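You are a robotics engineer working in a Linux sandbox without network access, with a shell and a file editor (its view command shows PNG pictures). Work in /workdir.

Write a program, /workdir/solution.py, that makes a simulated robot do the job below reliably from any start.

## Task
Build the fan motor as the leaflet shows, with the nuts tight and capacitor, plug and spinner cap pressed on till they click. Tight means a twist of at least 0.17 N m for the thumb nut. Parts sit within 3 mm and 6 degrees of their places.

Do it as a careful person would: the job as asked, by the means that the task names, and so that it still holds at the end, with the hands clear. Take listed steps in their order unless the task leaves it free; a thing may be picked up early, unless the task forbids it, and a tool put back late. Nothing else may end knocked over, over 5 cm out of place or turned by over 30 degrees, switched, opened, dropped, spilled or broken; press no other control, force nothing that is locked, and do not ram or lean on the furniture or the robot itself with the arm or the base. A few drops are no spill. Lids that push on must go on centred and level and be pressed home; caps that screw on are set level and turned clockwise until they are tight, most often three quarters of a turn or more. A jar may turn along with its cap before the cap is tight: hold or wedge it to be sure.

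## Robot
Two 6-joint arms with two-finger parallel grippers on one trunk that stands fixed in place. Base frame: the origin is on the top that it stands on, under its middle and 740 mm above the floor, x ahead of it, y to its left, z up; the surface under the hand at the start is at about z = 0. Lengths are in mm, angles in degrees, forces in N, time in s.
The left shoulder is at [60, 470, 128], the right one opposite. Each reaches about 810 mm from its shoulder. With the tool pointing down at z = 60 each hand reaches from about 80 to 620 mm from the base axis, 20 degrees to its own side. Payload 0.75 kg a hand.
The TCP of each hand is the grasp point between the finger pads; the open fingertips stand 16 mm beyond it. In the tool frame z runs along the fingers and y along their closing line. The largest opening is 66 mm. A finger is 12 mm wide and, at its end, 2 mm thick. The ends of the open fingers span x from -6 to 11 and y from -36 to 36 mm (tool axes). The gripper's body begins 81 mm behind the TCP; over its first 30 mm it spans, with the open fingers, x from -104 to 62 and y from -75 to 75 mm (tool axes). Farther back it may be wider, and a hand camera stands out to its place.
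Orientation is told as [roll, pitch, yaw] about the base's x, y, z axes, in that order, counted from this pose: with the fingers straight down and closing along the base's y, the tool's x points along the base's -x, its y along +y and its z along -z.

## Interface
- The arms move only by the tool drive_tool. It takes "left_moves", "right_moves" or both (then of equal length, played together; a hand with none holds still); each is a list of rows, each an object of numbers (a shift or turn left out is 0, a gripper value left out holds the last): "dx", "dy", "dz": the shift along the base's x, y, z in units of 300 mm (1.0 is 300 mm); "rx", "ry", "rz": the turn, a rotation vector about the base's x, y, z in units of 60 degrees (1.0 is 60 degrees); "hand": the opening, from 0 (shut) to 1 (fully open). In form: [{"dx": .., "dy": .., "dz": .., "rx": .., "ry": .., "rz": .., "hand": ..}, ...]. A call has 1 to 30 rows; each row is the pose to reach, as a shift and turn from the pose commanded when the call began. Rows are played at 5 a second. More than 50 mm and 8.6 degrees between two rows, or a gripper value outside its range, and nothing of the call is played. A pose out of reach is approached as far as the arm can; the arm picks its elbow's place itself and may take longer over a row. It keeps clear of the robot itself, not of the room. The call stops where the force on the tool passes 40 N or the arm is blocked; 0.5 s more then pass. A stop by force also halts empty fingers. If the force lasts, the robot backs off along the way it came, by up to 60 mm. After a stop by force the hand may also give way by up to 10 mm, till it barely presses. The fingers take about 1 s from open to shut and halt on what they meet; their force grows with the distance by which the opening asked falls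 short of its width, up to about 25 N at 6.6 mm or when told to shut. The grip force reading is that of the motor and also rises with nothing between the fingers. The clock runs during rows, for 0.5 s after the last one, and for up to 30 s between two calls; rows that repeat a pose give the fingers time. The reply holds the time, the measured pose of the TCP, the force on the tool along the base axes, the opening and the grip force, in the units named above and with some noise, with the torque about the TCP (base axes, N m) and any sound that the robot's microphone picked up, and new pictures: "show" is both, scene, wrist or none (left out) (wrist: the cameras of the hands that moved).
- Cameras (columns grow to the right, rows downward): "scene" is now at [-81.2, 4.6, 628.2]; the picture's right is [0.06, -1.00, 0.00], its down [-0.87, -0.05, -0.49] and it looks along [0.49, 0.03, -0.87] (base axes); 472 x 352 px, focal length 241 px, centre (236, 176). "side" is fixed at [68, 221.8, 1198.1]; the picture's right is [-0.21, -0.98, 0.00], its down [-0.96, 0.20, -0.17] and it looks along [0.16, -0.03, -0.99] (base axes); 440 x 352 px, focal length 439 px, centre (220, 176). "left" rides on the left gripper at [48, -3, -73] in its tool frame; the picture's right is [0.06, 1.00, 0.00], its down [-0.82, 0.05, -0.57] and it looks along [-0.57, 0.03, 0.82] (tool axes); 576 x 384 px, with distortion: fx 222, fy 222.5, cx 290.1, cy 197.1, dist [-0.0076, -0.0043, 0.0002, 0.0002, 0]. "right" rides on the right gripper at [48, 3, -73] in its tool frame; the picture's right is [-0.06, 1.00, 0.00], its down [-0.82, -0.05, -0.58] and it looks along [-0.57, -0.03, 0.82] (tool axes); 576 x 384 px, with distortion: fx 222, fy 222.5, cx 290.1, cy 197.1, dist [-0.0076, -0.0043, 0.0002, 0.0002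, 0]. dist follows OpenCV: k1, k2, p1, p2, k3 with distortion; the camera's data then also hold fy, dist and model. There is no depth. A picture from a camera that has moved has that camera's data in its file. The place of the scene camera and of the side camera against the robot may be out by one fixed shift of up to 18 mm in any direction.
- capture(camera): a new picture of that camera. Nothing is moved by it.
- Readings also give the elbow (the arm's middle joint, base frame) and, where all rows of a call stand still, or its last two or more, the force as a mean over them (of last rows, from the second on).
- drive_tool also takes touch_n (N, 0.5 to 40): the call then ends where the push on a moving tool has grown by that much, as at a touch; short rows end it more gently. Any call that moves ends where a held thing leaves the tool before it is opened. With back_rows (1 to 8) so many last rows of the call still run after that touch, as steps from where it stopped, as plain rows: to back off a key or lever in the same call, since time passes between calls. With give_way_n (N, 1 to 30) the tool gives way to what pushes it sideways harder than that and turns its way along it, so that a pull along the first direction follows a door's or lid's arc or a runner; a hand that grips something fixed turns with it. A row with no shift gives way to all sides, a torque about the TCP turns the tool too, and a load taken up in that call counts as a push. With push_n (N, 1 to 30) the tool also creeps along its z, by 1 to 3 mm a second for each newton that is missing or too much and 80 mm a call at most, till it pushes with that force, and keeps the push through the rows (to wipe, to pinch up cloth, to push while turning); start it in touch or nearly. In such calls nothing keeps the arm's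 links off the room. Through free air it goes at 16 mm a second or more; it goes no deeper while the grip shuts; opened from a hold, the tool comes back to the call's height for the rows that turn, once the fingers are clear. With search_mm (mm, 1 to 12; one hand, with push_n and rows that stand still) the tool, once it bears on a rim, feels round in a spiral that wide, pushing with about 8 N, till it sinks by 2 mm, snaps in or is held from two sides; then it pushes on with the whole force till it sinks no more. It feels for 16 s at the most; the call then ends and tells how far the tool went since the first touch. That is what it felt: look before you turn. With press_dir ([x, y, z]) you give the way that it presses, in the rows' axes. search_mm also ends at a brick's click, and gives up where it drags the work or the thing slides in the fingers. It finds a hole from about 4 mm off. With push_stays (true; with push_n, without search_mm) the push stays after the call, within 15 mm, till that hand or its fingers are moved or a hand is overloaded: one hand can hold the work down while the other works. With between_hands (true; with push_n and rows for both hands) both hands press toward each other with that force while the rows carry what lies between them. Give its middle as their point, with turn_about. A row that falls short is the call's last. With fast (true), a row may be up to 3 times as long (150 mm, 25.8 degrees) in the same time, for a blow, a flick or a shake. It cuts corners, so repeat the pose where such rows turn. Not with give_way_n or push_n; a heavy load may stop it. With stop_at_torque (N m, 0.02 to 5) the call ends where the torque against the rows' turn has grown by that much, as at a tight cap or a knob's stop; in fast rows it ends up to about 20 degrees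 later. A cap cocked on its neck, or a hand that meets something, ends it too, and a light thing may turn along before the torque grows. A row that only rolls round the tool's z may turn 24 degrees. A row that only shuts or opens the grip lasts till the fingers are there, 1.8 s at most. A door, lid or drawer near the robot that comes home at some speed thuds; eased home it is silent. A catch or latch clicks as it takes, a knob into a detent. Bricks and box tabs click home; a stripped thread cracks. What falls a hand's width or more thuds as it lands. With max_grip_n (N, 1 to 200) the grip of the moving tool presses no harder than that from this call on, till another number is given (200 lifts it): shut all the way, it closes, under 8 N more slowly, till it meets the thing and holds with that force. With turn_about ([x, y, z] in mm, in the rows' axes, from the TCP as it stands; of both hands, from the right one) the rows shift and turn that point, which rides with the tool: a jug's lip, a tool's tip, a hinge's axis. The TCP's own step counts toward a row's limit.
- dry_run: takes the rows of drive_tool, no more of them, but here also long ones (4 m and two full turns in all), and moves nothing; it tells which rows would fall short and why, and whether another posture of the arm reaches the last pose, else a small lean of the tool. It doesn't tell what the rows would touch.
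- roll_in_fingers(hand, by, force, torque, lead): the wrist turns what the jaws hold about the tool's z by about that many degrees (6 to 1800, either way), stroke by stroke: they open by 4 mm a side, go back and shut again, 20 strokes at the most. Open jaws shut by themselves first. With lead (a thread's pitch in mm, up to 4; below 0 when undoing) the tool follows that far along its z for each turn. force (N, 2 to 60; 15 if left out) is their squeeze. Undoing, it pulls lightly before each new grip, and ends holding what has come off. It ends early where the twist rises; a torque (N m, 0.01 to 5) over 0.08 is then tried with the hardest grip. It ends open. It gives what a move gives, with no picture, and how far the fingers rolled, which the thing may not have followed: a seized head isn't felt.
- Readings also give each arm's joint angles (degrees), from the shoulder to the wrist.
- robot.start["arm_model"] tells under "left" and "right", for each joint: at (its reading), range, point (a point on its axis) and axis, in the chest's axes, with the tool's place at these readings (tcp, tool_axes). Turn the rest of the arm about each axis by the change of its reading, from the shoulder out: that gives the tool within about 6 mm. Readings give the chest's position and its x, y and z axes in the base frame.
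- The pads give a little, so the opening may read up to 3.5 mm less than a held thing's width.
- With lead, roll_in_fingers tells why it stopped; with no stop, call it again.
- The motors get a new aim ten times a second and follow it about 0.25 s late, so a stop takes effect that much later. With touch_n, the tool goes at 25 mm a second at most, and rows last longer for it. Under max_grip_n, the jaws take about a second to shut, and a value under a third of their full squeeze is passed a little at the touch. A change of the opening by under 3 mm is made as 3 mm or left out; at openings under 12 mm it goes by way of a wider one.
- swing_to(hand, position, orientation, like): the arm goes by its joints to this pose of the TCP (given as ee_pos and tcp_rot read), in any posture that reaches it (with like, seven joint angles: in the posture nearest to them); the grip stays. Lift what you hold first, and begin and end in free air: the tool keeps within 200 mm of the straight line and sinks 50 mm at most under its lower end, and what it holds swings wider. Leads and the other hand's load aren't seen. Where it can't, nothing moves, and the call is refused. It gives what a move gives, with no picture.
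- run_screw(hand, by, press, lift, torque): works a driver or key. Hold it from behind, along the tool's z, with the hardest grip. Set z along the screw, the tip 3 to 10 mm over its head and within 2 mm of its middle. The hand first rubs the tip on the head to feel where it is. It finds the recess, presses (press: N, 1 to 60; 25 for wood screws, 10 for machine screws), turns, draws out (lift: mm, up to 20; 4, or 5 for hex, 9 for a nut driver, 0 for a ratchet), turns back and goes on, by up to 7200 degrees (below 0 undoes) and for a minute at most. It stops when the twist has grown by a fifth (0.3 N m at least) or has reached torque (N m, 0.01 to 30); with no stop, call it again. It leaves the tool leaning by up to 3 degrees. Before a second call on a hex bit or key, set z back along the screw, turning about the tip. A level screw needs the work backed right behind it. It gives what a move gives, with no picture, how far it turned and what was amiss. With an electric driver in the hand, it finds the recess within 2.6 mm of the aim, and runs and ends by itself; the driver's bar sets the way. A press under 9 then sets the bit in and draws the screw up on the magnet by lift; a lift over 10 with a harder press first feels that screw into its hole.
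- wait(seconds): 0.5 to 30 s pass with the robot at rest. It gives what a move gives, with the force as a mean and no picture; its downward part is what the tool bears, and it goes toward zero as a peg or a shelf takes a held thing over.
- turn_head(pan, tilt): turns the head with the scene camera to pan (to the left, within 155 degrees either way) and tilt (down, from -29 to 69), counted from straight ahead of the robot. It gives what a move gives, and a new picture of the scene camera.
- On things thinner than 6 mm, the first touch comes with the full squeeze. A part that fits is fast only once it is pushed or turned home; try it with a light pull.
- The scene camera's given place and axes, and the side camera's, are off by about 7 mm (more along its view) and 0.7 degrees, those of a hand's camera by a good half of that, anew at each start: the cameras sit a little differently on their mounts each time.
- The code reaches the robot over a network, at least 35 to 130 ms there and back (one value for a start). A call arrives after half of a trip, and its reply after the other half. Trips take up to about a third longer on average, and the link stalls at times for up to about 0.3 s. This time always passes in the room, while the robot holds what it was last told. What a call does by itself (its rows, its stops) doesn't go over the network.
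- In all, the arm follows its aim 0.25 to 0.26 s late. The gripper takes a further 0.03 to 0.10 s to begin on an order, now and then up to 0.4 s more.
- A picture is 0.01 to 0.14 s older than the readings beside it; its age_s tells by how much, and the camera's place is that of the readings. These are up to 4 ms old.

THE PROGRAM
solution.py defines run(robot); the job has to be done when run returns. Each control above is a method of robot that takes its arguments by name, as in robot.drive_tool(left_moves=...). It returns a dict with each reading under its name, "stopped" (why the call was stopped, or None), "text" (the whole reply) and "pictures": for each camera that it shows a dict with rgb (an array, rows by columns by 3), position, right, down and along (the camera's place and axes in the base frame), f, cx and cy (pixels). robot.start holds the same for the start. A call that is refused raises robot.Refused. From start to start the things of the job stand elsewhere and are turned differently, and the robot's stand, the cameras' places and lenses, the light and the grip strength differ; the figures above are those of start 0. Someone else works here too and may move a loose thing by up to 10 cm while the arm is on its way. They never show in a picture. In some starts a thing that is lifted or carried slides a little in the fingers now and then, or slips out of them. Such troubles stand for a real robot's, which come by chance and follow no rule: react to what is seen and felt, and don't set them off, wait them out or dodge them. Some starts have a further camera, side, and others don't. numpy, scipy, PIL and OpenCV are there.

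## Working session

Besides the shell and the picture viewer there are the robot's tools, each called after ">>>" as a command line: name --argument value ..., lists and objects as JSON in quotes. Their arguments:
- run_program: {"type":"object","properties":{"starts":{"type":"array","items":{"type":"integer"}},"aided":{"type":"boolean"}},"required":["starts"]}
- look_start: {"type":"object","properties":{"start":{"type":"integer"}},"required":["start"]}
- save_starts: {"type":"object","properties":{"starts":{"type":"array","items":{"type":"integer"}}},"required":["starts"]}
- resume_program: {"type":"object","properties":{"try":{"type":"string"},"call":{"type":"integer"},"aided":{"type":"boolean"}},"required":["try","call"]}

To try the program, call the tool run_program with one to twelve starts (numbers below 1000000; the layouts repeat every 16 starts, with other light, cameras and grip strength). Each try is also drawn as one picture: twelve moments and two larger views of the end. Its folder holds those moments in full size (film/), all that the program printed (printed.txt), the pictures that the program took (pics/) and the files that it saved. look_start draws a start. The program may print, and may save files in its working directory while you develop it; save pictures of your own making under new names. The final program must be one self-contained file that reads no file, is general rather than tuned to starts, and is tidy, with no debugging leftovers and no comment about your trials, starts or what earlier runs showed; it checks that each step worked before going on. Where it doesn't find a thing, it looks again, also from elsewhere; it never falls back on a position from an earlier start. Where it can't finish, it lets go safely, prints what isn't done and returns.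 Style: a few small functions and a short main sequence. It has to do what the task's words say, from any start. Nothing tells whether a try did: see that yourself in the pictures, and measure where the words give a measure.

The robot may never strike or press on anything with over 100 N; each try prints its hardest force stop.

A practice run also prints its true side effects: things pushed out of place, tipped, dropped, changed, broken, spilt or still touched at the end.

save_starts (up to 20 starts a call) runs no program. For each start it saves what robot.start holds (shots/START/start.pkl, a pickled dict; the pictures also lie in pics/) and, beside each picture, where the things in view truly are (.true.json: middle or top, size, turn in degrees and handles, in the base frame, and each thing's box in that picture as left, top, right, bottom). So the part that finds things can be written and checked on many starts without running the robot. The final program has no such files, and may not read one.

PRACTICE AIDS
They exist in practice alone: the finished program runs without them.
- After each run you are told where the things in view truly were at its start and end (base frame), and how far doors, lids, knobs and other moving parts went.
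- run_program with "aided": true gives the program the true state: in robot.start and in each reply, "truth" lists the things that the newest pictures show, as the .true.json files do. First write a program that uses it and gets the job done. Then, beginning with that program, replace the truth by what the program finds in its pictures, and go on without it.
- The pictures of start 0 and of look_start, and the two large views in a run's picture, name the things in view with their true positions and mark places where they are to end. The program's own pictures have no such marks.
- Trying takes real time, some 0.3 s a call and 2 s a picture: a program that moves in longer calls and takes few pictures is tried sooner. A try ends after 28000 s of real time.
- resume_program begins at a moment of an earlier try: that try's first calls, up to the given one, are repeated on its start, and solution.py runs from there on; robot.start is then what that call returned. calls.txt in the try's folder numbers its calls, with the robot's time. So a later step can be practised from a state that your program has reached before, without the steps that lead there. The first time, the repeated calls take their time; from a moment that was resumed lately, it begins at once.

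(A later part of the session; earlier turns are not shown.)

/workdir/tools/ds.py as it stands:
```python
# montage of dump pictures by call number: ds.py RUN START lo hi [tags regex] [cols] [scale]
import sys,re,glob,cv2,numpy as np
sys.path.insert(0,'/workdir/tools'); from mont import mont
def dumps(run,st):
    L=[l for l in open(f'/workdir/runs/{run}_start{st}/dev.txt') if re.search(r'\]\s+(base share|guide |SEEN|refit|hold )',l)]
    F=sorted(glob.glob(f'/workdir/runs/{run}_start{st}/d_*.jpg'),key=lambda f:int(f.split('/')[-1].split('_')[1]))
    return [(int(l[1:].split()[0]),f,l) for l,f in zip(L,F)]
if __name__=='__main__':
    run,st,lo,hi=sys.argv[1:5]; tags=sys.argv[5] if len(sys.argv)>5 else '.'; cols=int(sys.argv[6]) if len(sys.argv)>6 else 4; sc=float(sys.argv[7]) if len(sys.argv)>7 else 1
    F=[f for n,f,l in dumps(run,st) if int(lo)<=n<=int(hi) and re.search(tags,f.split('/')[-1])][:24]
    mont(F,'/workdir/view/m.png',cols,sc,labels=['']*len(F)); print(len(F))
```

View /workdir/view/m.png

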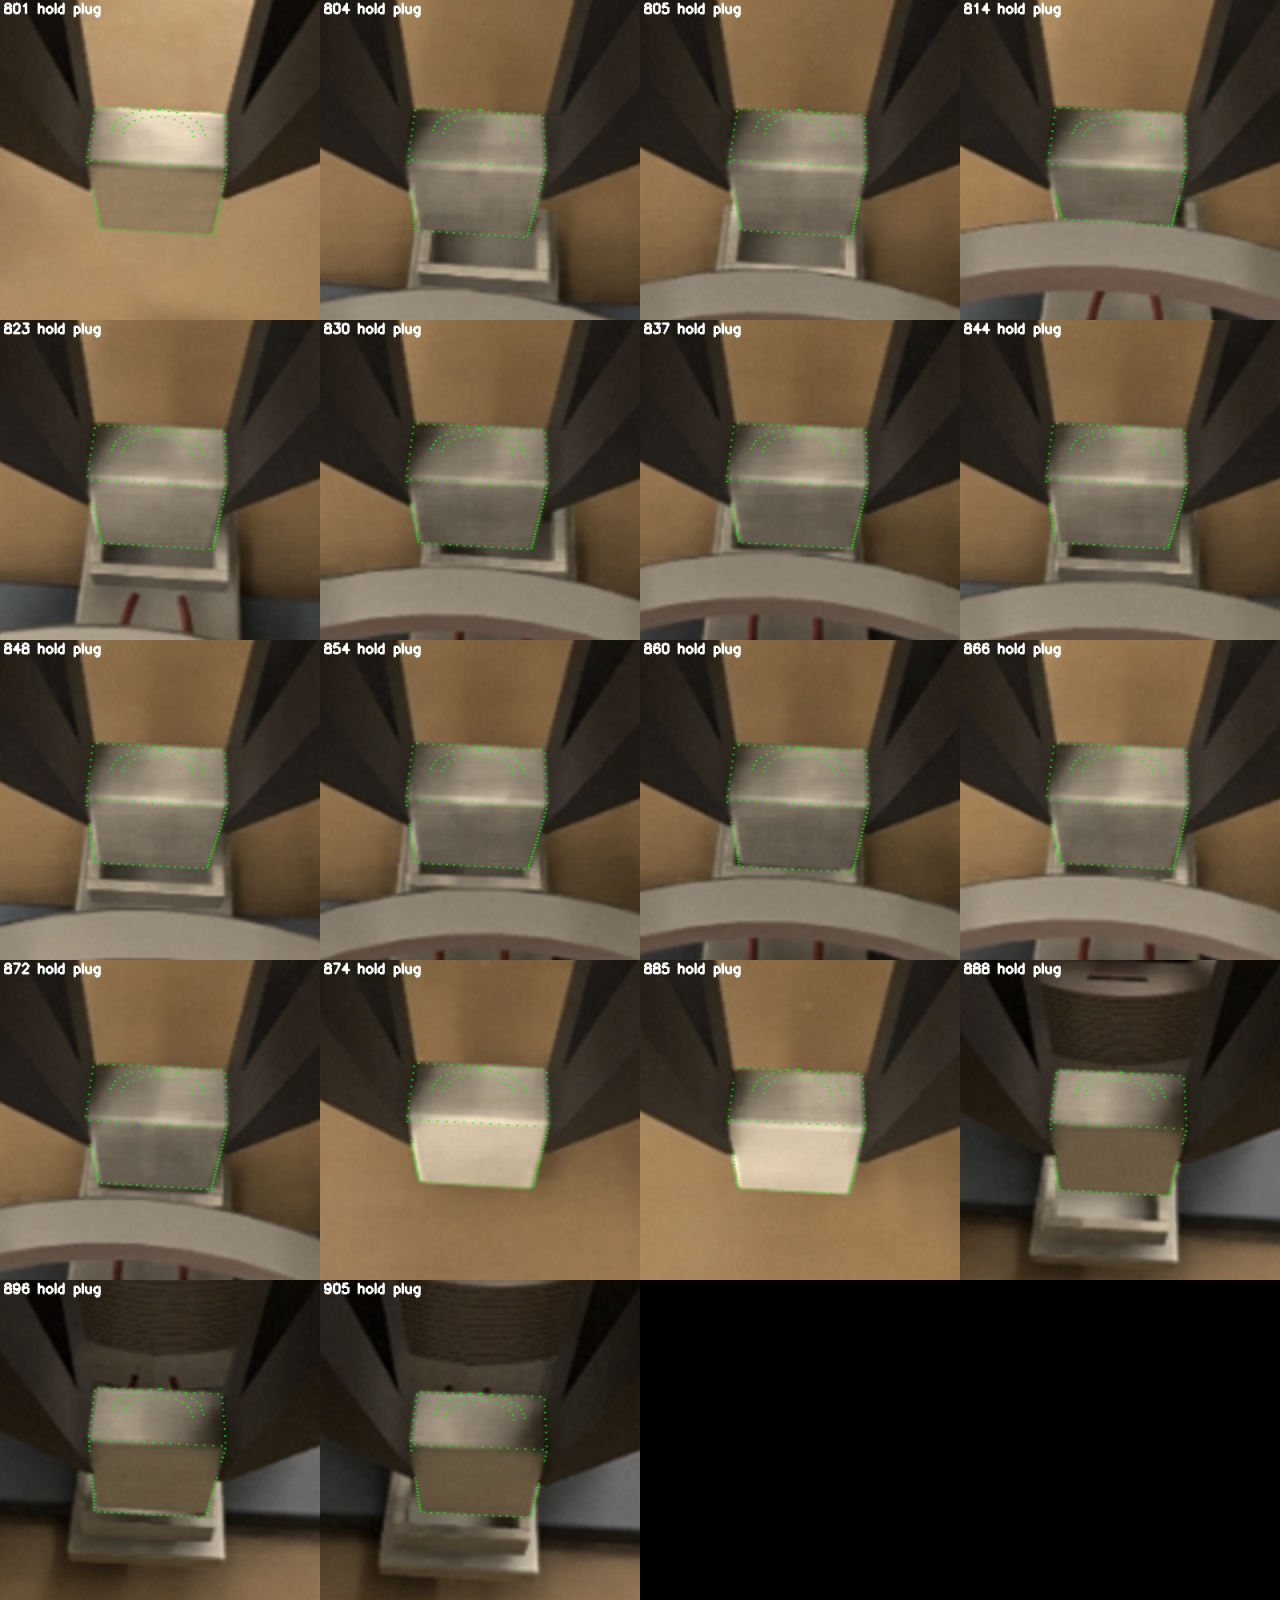

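```bash
cd /workdir; python3 tools/ds.py 015 39 640 800 "refit|built|hold" 6 0.55; grep -E "refit plug|spot .*plug" runs/015_start39/dev.txt | awk -F'[][]' '{split($2,a," "); if (a[1]>740) print}' | sed -E 's/ +/ /g' | cut -c1-170
```

```text
24
[755 2676s] spot [299.75 204.36] plug q 0.68 ev 42 [312. 198. 40.] t141;
[757 2690s] refit plug q 0.78 [0.68 0.47] [ 0.02 -0.23 0.08 -1.05 -0.65 1.1 ]
[769 2714s] refit plug q 1.08 [0.66 0.66] [-0.37 -0.05 -0.54 0.02 -0.3 0.35]
[770 2719s] refit plug q 0.90 [0.54 0.54] [-0.24 0.17 0.07 0. -0.18 0.04]
[783 2747s] refit plug q 0.51 [0.36 0.34] [-4.77 23.73 -1.91 -0.26 -0.32 1.09]
[785 2754s] refit plug q -0.18 [0.04 0.06] [ 5.65 -12.75 2.06 -0.01 -0.05 -5.7 ]
[792 2778s] spot [300.1 276.15] plug q 0.70 ev 79 [288. 293. 17.] t0; plug q 0.70 ev 69 [290. 286. 12.] t90;
[794 2787s] refit plug q 0.54 [0.44 0.44] [ 0.13 -0.1 0.1 0.13 -0.05 -0.07]
[879 2912s] refit plug q 0.96 [0.63 0.63] [ 0.2 -0.39 -0.43 0.84 0.1 0.3 ]
[880 2915s] refit plug q 0.98 [0.65 0.65] [-0.06 -0.1 0.28 0.12 0.05 0.17]
```

View /workdir/view/m.png

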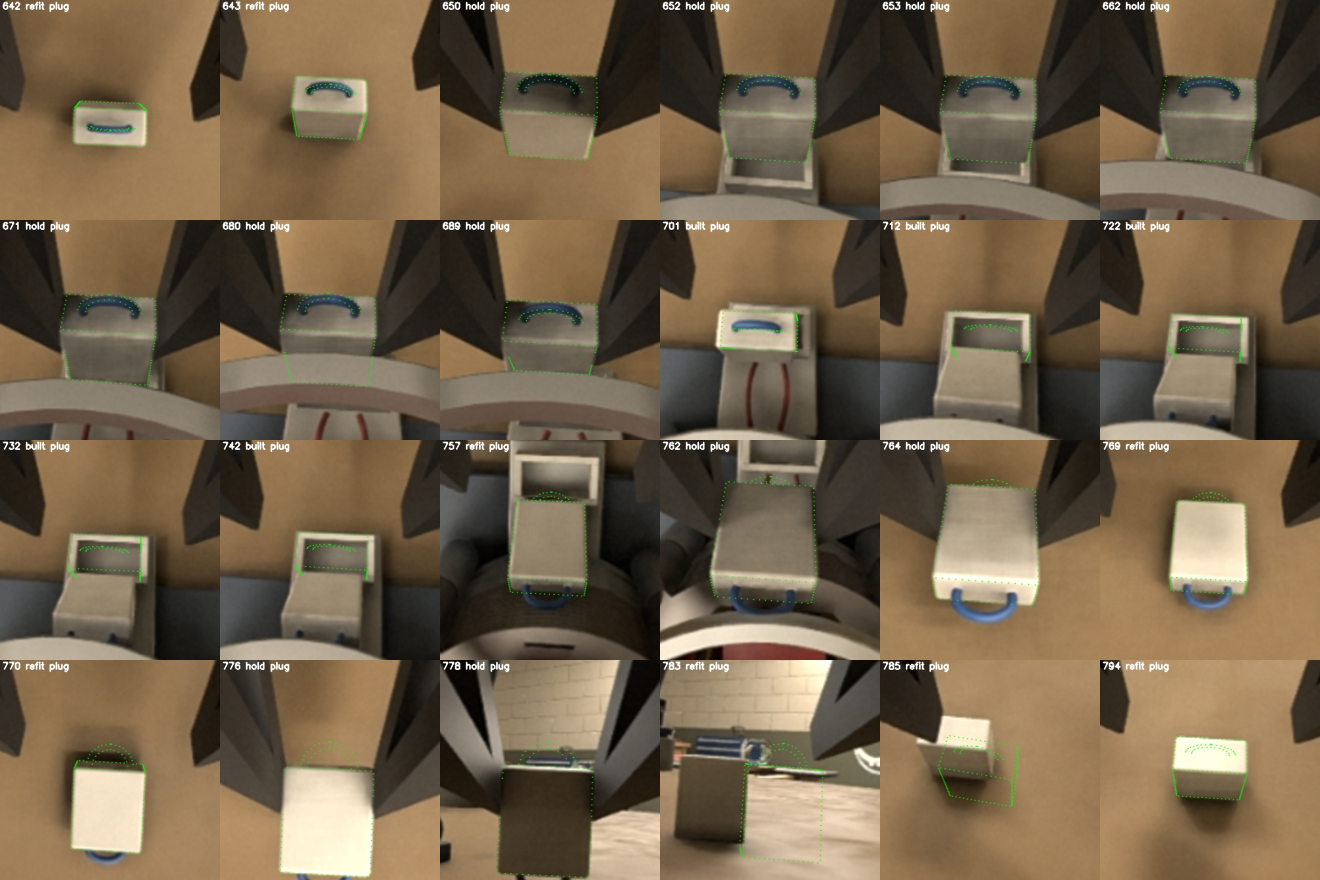

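```bash
cd /workdir; ls; wc -l src/*.py; cat tools/mk.sh; cat exp/e11.py; ls tries 2>/dev/null | tail -30
```

```text
dev.txt
exp
pics
runs
shots
solution.py
src
src_old1
src_old2
src_old3
src_old4
src_old5
src_old6
src_old7
start0
tools
view
   105 src/a_geom.py
   186 src/b_solid.py
   149 src/c_models.py
   184 src/d_arm.py
   242 src/e_view.py
   238 src/f_find.py
    68 src/g_calibrate.py
   161 src/h_plan.py
   178 src/i_bench.py
   206 src/j_handle.py
   127 src/k_build.py
   176 src/l_finish.py
  2020 total
#!/bin/bash
# usage: mk.sh exp/e4.py
cd /workdir; cat src/*.py tools/devlog.py $1 > solution.py

def run(robot):
    r = Logged(robot); bench = Bench(r, [s.kind for s in STEPS]); t = _time.process_time(); bad = []
    persist(bench, Bench.take_inventory)
    for p in bench.loose: log(p.kind.name, p.middle, 'q %.2f' % p.quality, 'tilt %.0f' % angle_between(p.at[:3, 2], Z))
    for n, step in enumerate(STEPS):
        log('STEP', n, step.kind.name, 'cpu %.0f' % (_time.process_time() - t)); checkpoint(bench, f's{n}')
        try:
            if n in (0, 17): persist(bench, prepare, n, tries=3)
            persist(bench, build, step, tries=4)
        except Unfinished as e:
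            log('UNFINISHED', e); bad.append(n)
            if n in (0, 1, 6, 9): break
        except Exception:
            log('CRASH', _tb.format_exc()); bad.append(-n)
            if n in (0, 1, 6, 9): break
        if r.t > 3900: bad.append('late'); break
    persist(bench, clear_away)
    log('END', bad); print('step', n, 'bad', bad, 'cpu %.0f' % (_time.process_time() - t))
```

```bash
cd /workdir; cat src/a_geom.py src/b_solid.py src/c_models.py
```

```text
"""Builds the fan motor of the leaflet.

Parts are found by fitting solid models to the pictures of the hand cameras. The motor's base, which is
fixed, is the reference that corrects what the arms read. Poses are 4 x 4 matrices, lengths in mm.
"""
import collections
import itertools

import cv2
import numpy as np
from scipy.spatial import ConvexHull
from scipy.spatial.transform import Rotation


class Unfinished(Exception):
    """The job can't go on; the message says why."""


class Mishap(Exception):
    """A step went wrong in a way that allows another try. If a part went missing, the spot is where it last was."""

    def __init__(self, message, spot=None):
        super().__init__(message)
        self.spot = spot


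# ---------------------------------------------------------------- poses

X, Y, Z = np.eye(3)


def turn(axis, degrees):
    """The pose that turns about an axis through the origin."""
    return pose(cv2.Rodrigues(np.radians(degrees) * np.asarray(axis, float))[0])


def shift(x=0.0, y=0.0, z=0.0):
    return pose(position=(x, y, z))


def pose(rotation=np.eye(3), position=(0, 0, 0)):
    """One pose, or a stack of them."""
    result = np.zeros(np.broadcast_shapes(np.shape(rotation)[:-2], np.shape(position)[:-1]) + (4, 4))
    result[..., :3, :3], result[..., :3, 3], result[..., 3, 3] = rotation, position, 1
    return result


def inverse(p):
    return pose(p[:3, :3].T, -p[:3, :3].T @ p[:3, 3])


def apply(p, points):
    """Points moved by a pose, or by each pose of a stack."""
    moved = np.asarray(points) @ np.swapaxes(p[..., :3, :3], -1, -2)
    return moved + (p[..., None, :3, 3] if moved.ndim == p.ndim > 2 else p[..., :3, 3])


def unit(v):
    return v / (np.linalg.norm(v, axis=-1, keepdims=True) + 1e-12)


def nudged(p, step):
    """The pose shifted by step[:3] and turned about its own origin by step[3:] (radians), in the outer axes."""
    return pose(cv2.Rodrigues(np.array(step[3:], float))[0] @ p[:3, :3], p[:3, 3] + step[:3])


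def difference(a, b):
    """The step that nudges pose b to pose a."""
    return np.r_[a[:3, 3] - b[:3, 3], Rotation.from_matrix(a[:3, :3] @ b[:3, :3].T).as_rotvec()]


def twist(points, axes, at):
    """How a pose at a place moves for a turn about each of these axes."""
    return np.r_[np.cross(axes, at - points).T, axes.T]


def angle_between(a, b):
    return np.degrees(np.arccos(np.clip(unit(a) @ unit(b), -1, 1)))


def stiffness(mm, degrees, axes=np.eye(4), lever=(0, 0, 0)):
    """The information matrix of a pose that is known to so many mm and degrees, along each of these axes or all.
    The lever leads from the pose's origin to the point that this is said of."""
    both = np.kron(np.eye(2), axes[:3, :3])
    both[3:, :3] = np.cross(lever, axes[:3, :3].T).T
    return both * np.r_[np.ones(3) * mm, np.radians(np.ones(3) * degrees)] ** -2.0 @ both.T


def aimed(eye, target):
    """A pose at the eye with its z toward the target."""
    along = unit(target - eye)
    right = unit(np.cross(along, np.eye(3)[np.abs(along).argmin()]))
    return pose(np.c_[right, np.cross(along, right), along], eye)


def spread_directions(count):
    z = (np.arange(count) + 0.5) * 2 / count - 1
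    angle = np.arange(count) * np.pi * (3 - np.sqrt(5))
    return np.c_[np.c_[np.cos(angle), np.sin(angle)] * np.sqrt(1 - z * z)[:, None], z]


def onto(a, b):
    """The shortest turn that brings one direction onto another."""
    axis = np.cross(a, b)
    return turn(unit(axis) if np.linalg.norm(axis) > 1e-6 else aimed(0 * a, a)[:3, 0], angle_between(a, b))

# ---------------------------------------------------------------- solid models

# Lightness, blueness and purpleness against the table's colour (see View.colours), then how widely each varies.
COLOURS = {
    'table': (-0.05, -0.01, 0.0, 0.35, 0.045, 0.022),
    'wood': (0.16, 0.03, 0.01, 0.25, 0.04, 0.022),
    'grey': (0.18, 0.24, 0.0, 0.33, 0.05, 0.022),
    'steel': (-0.06, 0.2, 0.01, 0.4, 0.1, 0.022),
    'plate': (-0.27, 0.4, 0.0, 0.33, 0.06, 0.025),
    'white': (0.43, 0.22, 0.0, 0.29, 0.07, 0.022),
    'black': (-0.7, 0.22, 0.02, 0.46, 0.08, 0.027),
    'iron': (-0.55, 0.1, 0.02, 0.4, 0.1, 0.027),
    'brass': (-0.3, -0.49, -0.2, 0.55, 0.23, 0.08),
    'yellow': (-0.05, -0.56, -0.33, 0.45, 0.19, 0.1),
    'red': (-0.25, -0.27, 0.59, 0.46, 0.12, 0.14),
    'copper': (-0.6, -0.69, 0.32, 0.4, 0.21, 0.12),
    'blue': (-0.1, 0.77, -0.2, 0.3, 0.1, 0.12),
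}
PAINT = {name: number for number, name in enumerate(COLOURS)}
DIRECTIONS = spread_directions(140)
SKETCH = 64
RANDOM = np.random.default_rng(0)


def loft(loops, paint):
    """A skin over closed loops of equal length (anticlockwise, from below outward and up), with a paint per band."""
    loops = np.array(loops, float)
    return [(loops, [paint] * (len(loops) - 1) if isinstance(paint, str) else paint)]


def ring(radius, z, n=24):
    a = 2 * np.pi * (np.arange(n) + 0.5) / n
    return np.c_[np.c_[np.cos(a), np.sin(a)] * radius / np.cos(np.pi / n), np.full(n, z)]


def lathe(profile, paint, n=24):
    return loft([ring(r, z, n) for r, z in profile], paint)


def tube(inner, outer, z0, z1, paint, n=24):
    return lathe([(inner, z0), (outer, z0), (outer, z1), (inner, z1)] + ([(inner, z0)] if inner else []), paint, n)


def wall(inner, outer, z0, z1, paint):
    """An upright wall between two outlines."""
    return loft([np.c_[o, np.full(len(o), z)] for o, z in
                 ((inner, z0), (outer, z0), (outer, z1), (inner, z1), (inner, z0))], paint)


def prism(outline, z0, z1, paint):
    middle = np.tile(np.mean(outline, axis=0), (len(outline), 1))
    return wall(middle, outline, z0, z1, paint)


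def strip(outer, inner, z0, z1, paint):
    """An upright wall between two open lines that run anticlockwise."""
    loops = np.array([((*i, z0), (*i, z1), (*o, z1), (*o, z0)) for o, i in zip(outer, inner)], float)
    return loft([0 * loops[0] + loops[0].mean(axis=0), *loops, 0 * loops[-1] + loops[-1].mean(axis=0)], paint)


def rectangle(x0, x1, y0, y1):
    return np.array([(x0, y0), (x1, y0), (x1, y1), (x0, y1)], float)


def box(x0, x1, y0, y1, z0, z1, paint):
    return prism(rectangle(x0, x1, y0, y1), z0, z1, paint)


def placed(skins, *poses):
    return [(apply(p, loops), paints) for p in poses for loops, paints in skins]


def cast(points, triangles, camera):
    """For the ray from a camera to each point: the point's distance over that of the first triangle met (0 if
    there is none), and which triangle that is."""
    ratio, which = np.zeros(len(points)), np.zeros(len(points), int)
    rays, corners = apply(inverse(camera), points), apply(inverse(camera), triangles)
    if not len(corners) or not len(points):
        return ratio, which
    spots, flat = rays[:, :2] / rays[:, 2:].clip(1), corners[..., :2] / corners[..., 2:].clip(1)
    low, high = flat.min(axis=1), flat.max(axis=1)
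    a, b, c = corners.transpose(1, 0, 2)
    weights = np.stack([np.cross(b, c), np.cross(c, a), np.cross(a, b)])
    weights /= np.sum(weights[0] * a, axis=1)[:, None]
    count = int(np.sqrt(len(points) / 70)) + 1
    for column in np.array_split(np.argsort(spots[:, 0]), count):
        for tile in np.array_split(column[np.argsort(spots[column, 1])], count):
            near = np.flatnonzero(np.all((high >= spots[tile].min(axis=0)) & (low <= spots[tile].max(axis=0)), axis=1))
            if len(near):
                share = weights[:, near] @ rays[tile].T
                met = share.sum(axis=0) * (share.min(axis=0) > -1e-6)
                ratio[tile], which[tile] = met.max(axis=0), near[met.argmax(axis=0)]
    return ratio, which


def hidden(points, triangles, camera):
    return (cast(points, triangles, camera)[0] - 1) * np.linalg.norm(points - camera[:3, 3], axis=1) > 0.6


class Solid:
    """The painted triangles of a thing, and points along its edges, about so many mm apart."""

    def __init__(self, skins, spacing=1.5):
        triangles, edges, paints = [], [], []
        for loops, names in skins:
            a, d = loops[:-1], loops[1:]
            b, c = np.roll(a, -1, axis=1), np.roll(d, -1, axis=1)
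            paint = np.repeat([[PAINT[name]] for name in names], loops.shape[1], axis=1)
            triangles += [np.stack(t, axis=2).reshape(-1, 3, 3) for t in ((a, b, c), (a, c, d))]
            paints += [paint.ravel()] * 2
            face = np.dstack([unit(np.cross(c - a, d - b)), paint])
            edges.append(np.dstack([d, a, face, np.roll(face, 1, axis=1)]).reshape(-1, 14))
            first = 0 if np.allclose(loops[0], loops[-1]) else 1
            edges.append(np.dstack([a, b, face, np.roll(face, 1, axis=0)])[first:].reshape(-1, 14))
        triangles = np.concatenate(triangles)
        areas = np.cross(triangles[:, 1] - triangles[:, 0], triangles[:, 2] - triangles[:, 0]) / 2
        real = np.linalg.norm(areas, axis=1) > 1e-3
        self.triangles, self.areas, self.paints = triangles[real], areas[real], np.concatenate(paints)[real]
        self.corners = np.unique(self.triangles.reshape(-1, 3).round(3), axis=0)
        self.middle = (self.corners.min(axis=0) + self.corners.max(axis=0)) / 2
        self.radius = np.linalg.norm(self.corners - self.middle, axis=1).max()
        self.sample_edges(np.concatenate(edges), spacing)
        self.sketches = {}

    def sample_edges(self, edges, spacing):
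        """Each edge is given as its two ends, then the normal and paint of the face to its left and to its right."""
        length = np.linalg.norm(edges[:, 3:6] - edges[:, :3], axis=1)
        bend = np.sum(edges[:, 6:9] * edges[:, 10:13], axis=1)
        repainted = edges[:, 9] != edges[:, 13]
        faced = np.minimum(np.abs(edges[:, 6:9]).sum(1), np.abs(edges[:, 10:13]).sum(1)) > 0.5
        counts = np.rint(length / spacing).clip(1).astype(int) * ((length > 0.2) & faced & ((bend < 0.9995) | repainted))
        which = np.repeat(np.arange(len(edges)), counts)
        along = np.concatenate([(np.arange(n) + 0.5) / n for n in counts if n])[:, None]
        edges = edges[which]
        self.points = edges[:, :3] * (1 - along) + edges[:, 3:6] * along
        self.tangents = (edges[:, 3:6] - edges[:, :3]) / counts[which, None]
        self.sides = np.stack([edges[:, 6:9], edges[:, 10:13]], axis=1)
        self.side_paints = edges[:, [9, 13]].astype(int)
        self.sharp = ((bend < 0.8) | repainted)[which]

    def front(self, at, eye):
        """Which triangles face the eye when the solid lies at this pose."""
        return np.sum(self.areas * (apply(inverse(at), eye) - self.triangles[:, 0]), axis=1) > 1e-3

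    def facing(self, at, eye):
        return apply(at, self.triangles[self.front(at, eye)])

    def outline(self, at, camera, others=()):
        """The edge points that make lines in a camera's picture, and the paints to their left and right (-1 for
        whatever lies behind). Others are pairs of solid and pose that may hide it."""
        eye = camera[:3, 3]
        front = np.einsum('nij,nj->ni', self.sides, apply(inverse(at), eye) - self.points) > 0
        index = np.flatnonzero((front[:, 0] != front[:, 1]) | (self.sharp & front[:, 0]))
        cover = np.concatenate([solid.facing(where, eye) for solid, where in [(self, at), *others]])
        index = index[~hidden(apply(at, self.points[index]), cover, camera)]
        return index, np.where(front, self.side_paints, -1)[index]

    def scatter(self, weights, count):
        """Points on the triangles, as many on each as its weight asks, and the triangle of each."""
        which = evenly(weights, count)
        return np.einsum('ni,nij->nj', RANDOM.dirichlet([1, 1, 1], count), self.triangles[which]), which

    def sketch(self, direction):
        """What shows from one of the DIRECTIONS: points on edges, their tangents, points on faces, the paints of
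        these, then the length of the edges and the area of the faces."""
        if direction not in self.sketches:
            toward = DIRECTIONS[direction]
            camera = aimed(self.middle + toward * (150 + self.radius), self.middle)
            index, paints = self.outline(np.eye(4), camera)
            lengths = np.linalg.norm(np.cross(self.tangents[index], toward), axis=1)
            lengths *= np.where(paints[:, 0] == paints[:, 1], 0.5, 1)
            index = index[evenly(lengths, SKETCH)]
            areas = (self.areas @ toward).clip(0)
            spots, which = self.scatter(areas, 3 * SKETCH)
            seen = ~hidden(spots, self.facing(np.eye(4), camera[:3, 3]), camera)
            kept = evenly(seen, SKETCH)
            self.sketches[direction] = (np.float32([self.points[index], self.tangents[index], spots[kept]]),
                                        self.paints[which[kept]], (lengths.sum(), areas.sum() * seen.mean()))
        return self.sketches[direction]


def evenly(weights, count):
    """So many indices, each about as often as its weight asks."""
    total = np.cumsum(weights)
    return np.searchsorted(total, (np.arange(count) + 0.5) / count * total[-1])


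# ---------------------------------------------------------------- the things, upright and with their foot at the origin

QUARTERS = [turn(Z, angle) for angle in (0, 90, 180, 270)]
STUD = 41.72


def polygon(apothem, sides, count, phase=0.0):
    """A regular polygon as so many points, evenly spread in angle."""
    a = 2 * np.pi * np.arange(count) / count
    off_middle = (a - np.radians(phase) + np.pi / sides) % (2 * np.pi / sides) - np.pi / sides
    return np.c_[np.cos(a), np.sin(a)] * (apothem / np.cos(off_middle))[:, None]


def frame(x, y, rim, z0, z1, paint):
    """A rectangular wall around a hollow of these half widths."""
    return wall(rectangle(-x, x, -y, y), rectangle(-x - rim, x + rim, -y - rim, y + rim), z0, z1, paint)


def base_model():
    outer, inner = polygon(50.9, 12, 48, 15), polygon(39.9, 8, 48)
    loops = ((0 * outer, 17.6), (outer, 17.6), (outer, 40.1), (inner, 40.1), (inner, 24.1), (0 * inner, 24.1))
    stud = tube(0, 8.5, 10, 40.3, 'grey', 16) + tube(0, 2.9, 40.3, 108, 'steel', 12)
    bolt = prism(polygon(4.2, 6, 6, 30), 10, 13, 'steel')
    return (box(-75, 75, -80, 80, 0, 10, 'plate') + loft([np.c_[o, np.full(48, z)] for o, z in loops], 'grey')
            + tube(15.6, 17.8, 24.1, 28.1, 'grey') + placed(placed(stud, shift(STUD, STUD)), *QUARTERS)
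            + placed(frame(12.3, 6.3, 2.8, 24.1, 33.1, 'white'), shift(y=85)) + box(-18, 18, 50, 98, 19, 24.1, 'grey')
            + placed(frame(19.5, 8.6, 2.1, 24.1, 32.6, 'black'), shift(y=-85)) + box(-21.8, 21.8, -98, -50, 19, 24.1, 'grey')
            + placed(bolt, *[shift(x, y) for x in (-66.2, 66.2) for y in (-71.1, 71.1)]))


def board_model():
    pockets = placed(frame(15, 7.5, 3.7, 12, 19.6, 'wood'), *[shift(91, 106.3 - 55.5 * n) for n in range(4)])
    return (box(-117, 117, -135.2, 135.2, 0, 12, 'wood') + placed(tube(5.6, 15.8, 12, 21.5, 'wood'), shift(21.3, -105.6))
            + pockets + placed(frame(20, 8.7, 3.7, 12, 19.6, 'wood'), shift(90, -112.8)))


def leaflet_model():
    """A sheet that leans back by 30 degrees on its stand, with its lower edge along y."""
    return loft([np.c_[rectangle(max(z - 12, 0) * 0.577, 170, -218, 218), np.full(4, z)]
                 for z in np.arange(0, 290, 12)] + [np.tile([170, 0, 288], (4, 1))], 'white')


def yoke_model():
    eighth = [(47, 0), (47, 7.4), (40, 4.4), (40, 10.5), (40, 16.57), (36.1, 20.47), (32.19, 24.38)]
    quarter = np.array(eighth + [(28.28, 28.28)] + [(y, x) for x, y in eighth[:0:-1]])
    inner = np.concatenate([quarter @ q[:2, :2].T for q in QUARTERS])
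    lug = placed(tube(3.35, 8.2, 0, 26, 'iron', 20), shift(STUD, STUD))
    return wall(inner, polygon(52, 1000, len(inner)), 0, 26, 'iron') + placed(lug, *QUARTERS)


def pole_model(paint):
    """The dovetail points along x."""
    a = np.radians(np.linspace(-33.2, 33.2, 7))
    back, face = (np.c_[np.cos(a) * r - 32.6, np.sin(a) * r] for r in (25.9, 22.5))
    outer, inner = ([(x, 0), (x, top), (-x, top), (-x, 0)] for x, top in ((6.6, 51), (5.4, 49.8)))
    return (placed(strip(outer, inner, -13.8, 13.8, paint), turn(X, 90)) + box(-5.4, 5.4, -12, 12, 2.2, 47.8, 'copper')
            + prism(np.array([(6.6, -4.1), (13.9, -6.7), (13.9, 6.7), (6.6, 4.1)]), 11.4, 37.5, 'iron')
            + strip(back, face, 11.4, 37.5, 'iron'))


def rotor_model():
    body = [(4.9, 13.2), (20.8, 13.2), (20.8, 16), (20.8, 42), (19.8, 42), (19.8, 45), (4.9, 45)]
    shaft = [(4.9, 92.6), (4, 92.6), (4, 141), (3.7, 141.6), (3, 142), (0, 142)]
    return lathe([(0, 0), (4.9, 0), *body, *shaft], ['steel'] * 4 + ['iron'] * 2 + ['grey'] * 2 + ['steel'] * 6)


def bearing_model():
    profile = [(5.1, 0), (8, 0), (12.35, 0), (14.8, 0), (14.8, 9), (12.35, 9), (8, 9), (5.4, 9), (5.1, 0)]
    return lathe(profile, ['steel', 'black', 'steel', 'steel'] * 2, 32)


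def shield_model():
    hub = lathe([(7.8, 30.9), (15.4, 30.9), (15.4, 22.3), (19.9, 22.3), (19.9, 39), (7.8, 39), (7.8, 30.9)], 'grey', 32)
    arm = box(19.4, 51.7, -4.7, 4.7, 25.6, 30.7, 'grey') + placed(tube(3.35, 7.8, 0, 31.1, 'grey', 20), shift(59))
    return hub + tube(47.9, 52.2, 25.3, 30.6, 'grey', 48) + placed(placed(arm, turn(Z, 45)), *QUARTERS)


def nut_model():
    return lathe([(3.2, 0), (6, 0), (6, 4.5), (11.5, 4.5), (11.5, 14.6), (3.2, 14.6), (3.2, 0)], 'brass')


def plug_model():
    wire = [apply(shift(7.4 * np.cos(a), 0, 28 + 6.9 * np.sin(a)) @ turn(Y, -np.degrees(a)) @ turn(X, 90), ring(1, 0, 8))
            for a in np.linspace(0, np.pi, 7)]
    return box(-11.85, 11.85, -5.75, 5.75, 0.15, 27.85, 'white') + loft(wire, 'blue')


def capacitor_model():
    label = box(-15.4, 15.4, 7.7, 7.8, 20.5, 26.5, 'steel')
    return box(-18.8, 18.8, -7.7, 7.7, 0.15, 29.85, 'black') + placed(label, QUARTERS[0], QUARTERS[2])


def impeller_model():
    half = np.array([(18.7, 10.4, 8), (41.3, 30, 9), (65.5, 43, 9), (79.7, 39, 6.5), (97.3, 15.3, 2.3)])
    edge = np.r_[half * [1, -1, -1], half[::-1]] + 13 * Z
    spine = edge * [0.99, 0, 0] + 13 * Z
    blade = loft([spine - Z, edge - Z, edge + Z, spine + Z], 'blue')
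    return tube(4.1, 20.3, 0, 25.5, 'blue', 32) + placed(blade, *[turn(Z, a) for a in (0, 120, 240)])


def cap_model():
    return lathe([(0, 12), (4, 12), (4, 0), (13, 0), (13, 12), (11.7, 18), (6.2, 23), (0, 23)], 'white')


def finger_corners(gap):
    """The corners of the convex pieces that make up both fingers, in the tool's axes."""
    sections = ((16, -1.6, 8.1, 0, 1.8), (-30, -18.2, 21, 4.6, 18.4), (-55, -27, 28, 7, 27),
                (-48, -20, 24, 6, 42), (-70, -28, 31, 7, 42))
    loops = [np.c_[rectangle(*section[1:]) + (0, gap / 2), np.full(4, section[0])] for section in sections]
    return [np.concatenate(piece) * [1, side, 1] for piece in (loops[:3], loops[3:]) for side in (1, -1)]


FINGER = Solid([skin for corners in finger_corners(0)[::2] for skin in loft(corners.reshape(-1, 4, 3)[::-1], 'black')], 50)


class Kind(Solid):
    """A kind of thing. It looks the same after so many turns about its axis, and some kinds upside down as well;
    its twins are the other half turns, which it may be mistaken for. It can rest with each of the given directions
    pointing down. A mass is given, in kg, where it matters."""

    def __init__(self, name, skins, turns=1, flips=False, rests=(-Z,), spacing=1.5, mass=0.0):
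        super().__init__(skins, spacing)
        self.name, self.round, self.mass = name, turns == ROUND, mass
        over = shift(*self.middle * Z) @ turn(X, 180) @ shift(*-self.middle * Z)
        self.alike = np.array([turn(Z, 360 * n / turns) @ p for p in (np.eye(4), over)[:1 + flips] for n in range(turns)])
        self.twins = [p for p in (turn(Z, 180), over, over @ turn(Z, 180)) if not any(np.allclose(p, same) for same in self.alike)]
        self.downs, self.rests = np.array(rests), [onto(down, -Z) for down in rests]
        self.hull = np.r_[self.corners[ConvexHull(self.corners).vertices], self.points[evenly(np.ones(len(self.points)), 40)]]


ROUND = 24
BASE = Kind('base', base_model(), spacing=3)
BOARD = Kind('board', board_model(), spacing=3)
LEAFLET = Kind('leaflet', leaflet_model(), spacing=50)
BEARING = Kind('bearing', bearing_model(), ROUND, True, (-Z, X))
YOKE = Kind('stator yoke', yoke_model(), 4, True, spacing=2, mass=0.55)
RED_POLE = Kind('red pole', pole_model('red'), rests=(-Z, Z, X, -X, Y, -Y))
YELLOW_POLE = Kind('yellow pole', pole_model('yellow'), rests=(-Z, Z, X, -X, Y, -Y))
ROTOR = Kind('rotor', rotor_model(), ROUND, rests=(-Z, X), spacing=2, mass=0.45)
SPACER = Kind('spacer', tube(5.2, 9, 0, 14, 'brass'), ROUND, True, (-Z, X))
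SHIELD = Kind('end shield', shield_model(), 4, rests=(-Z, Z), spacing=2)
NUT = Kind('thumb nut', nut_model(), ROUND, rests=(-Z, Z, X))
PLUG = Kind('plug', plug_model(), 2, rests=(-Z, X, Y))
CAPACITOR = Kind('capacitor', capacitor_model(), 2, rests=(-Z, Z, X, Y))
COLLAR = Kind('drive collar', tube(4.3, 10.9, 0, 10, 'black'), ROUND, True, (-Z, X))
IMPELLER = Kind('impeller', impeller_model(), 3, True, spacing=3)
CAP = Kind('spinner cap', cap_model(), ROUND, rests=(-Z, Z, X))
```

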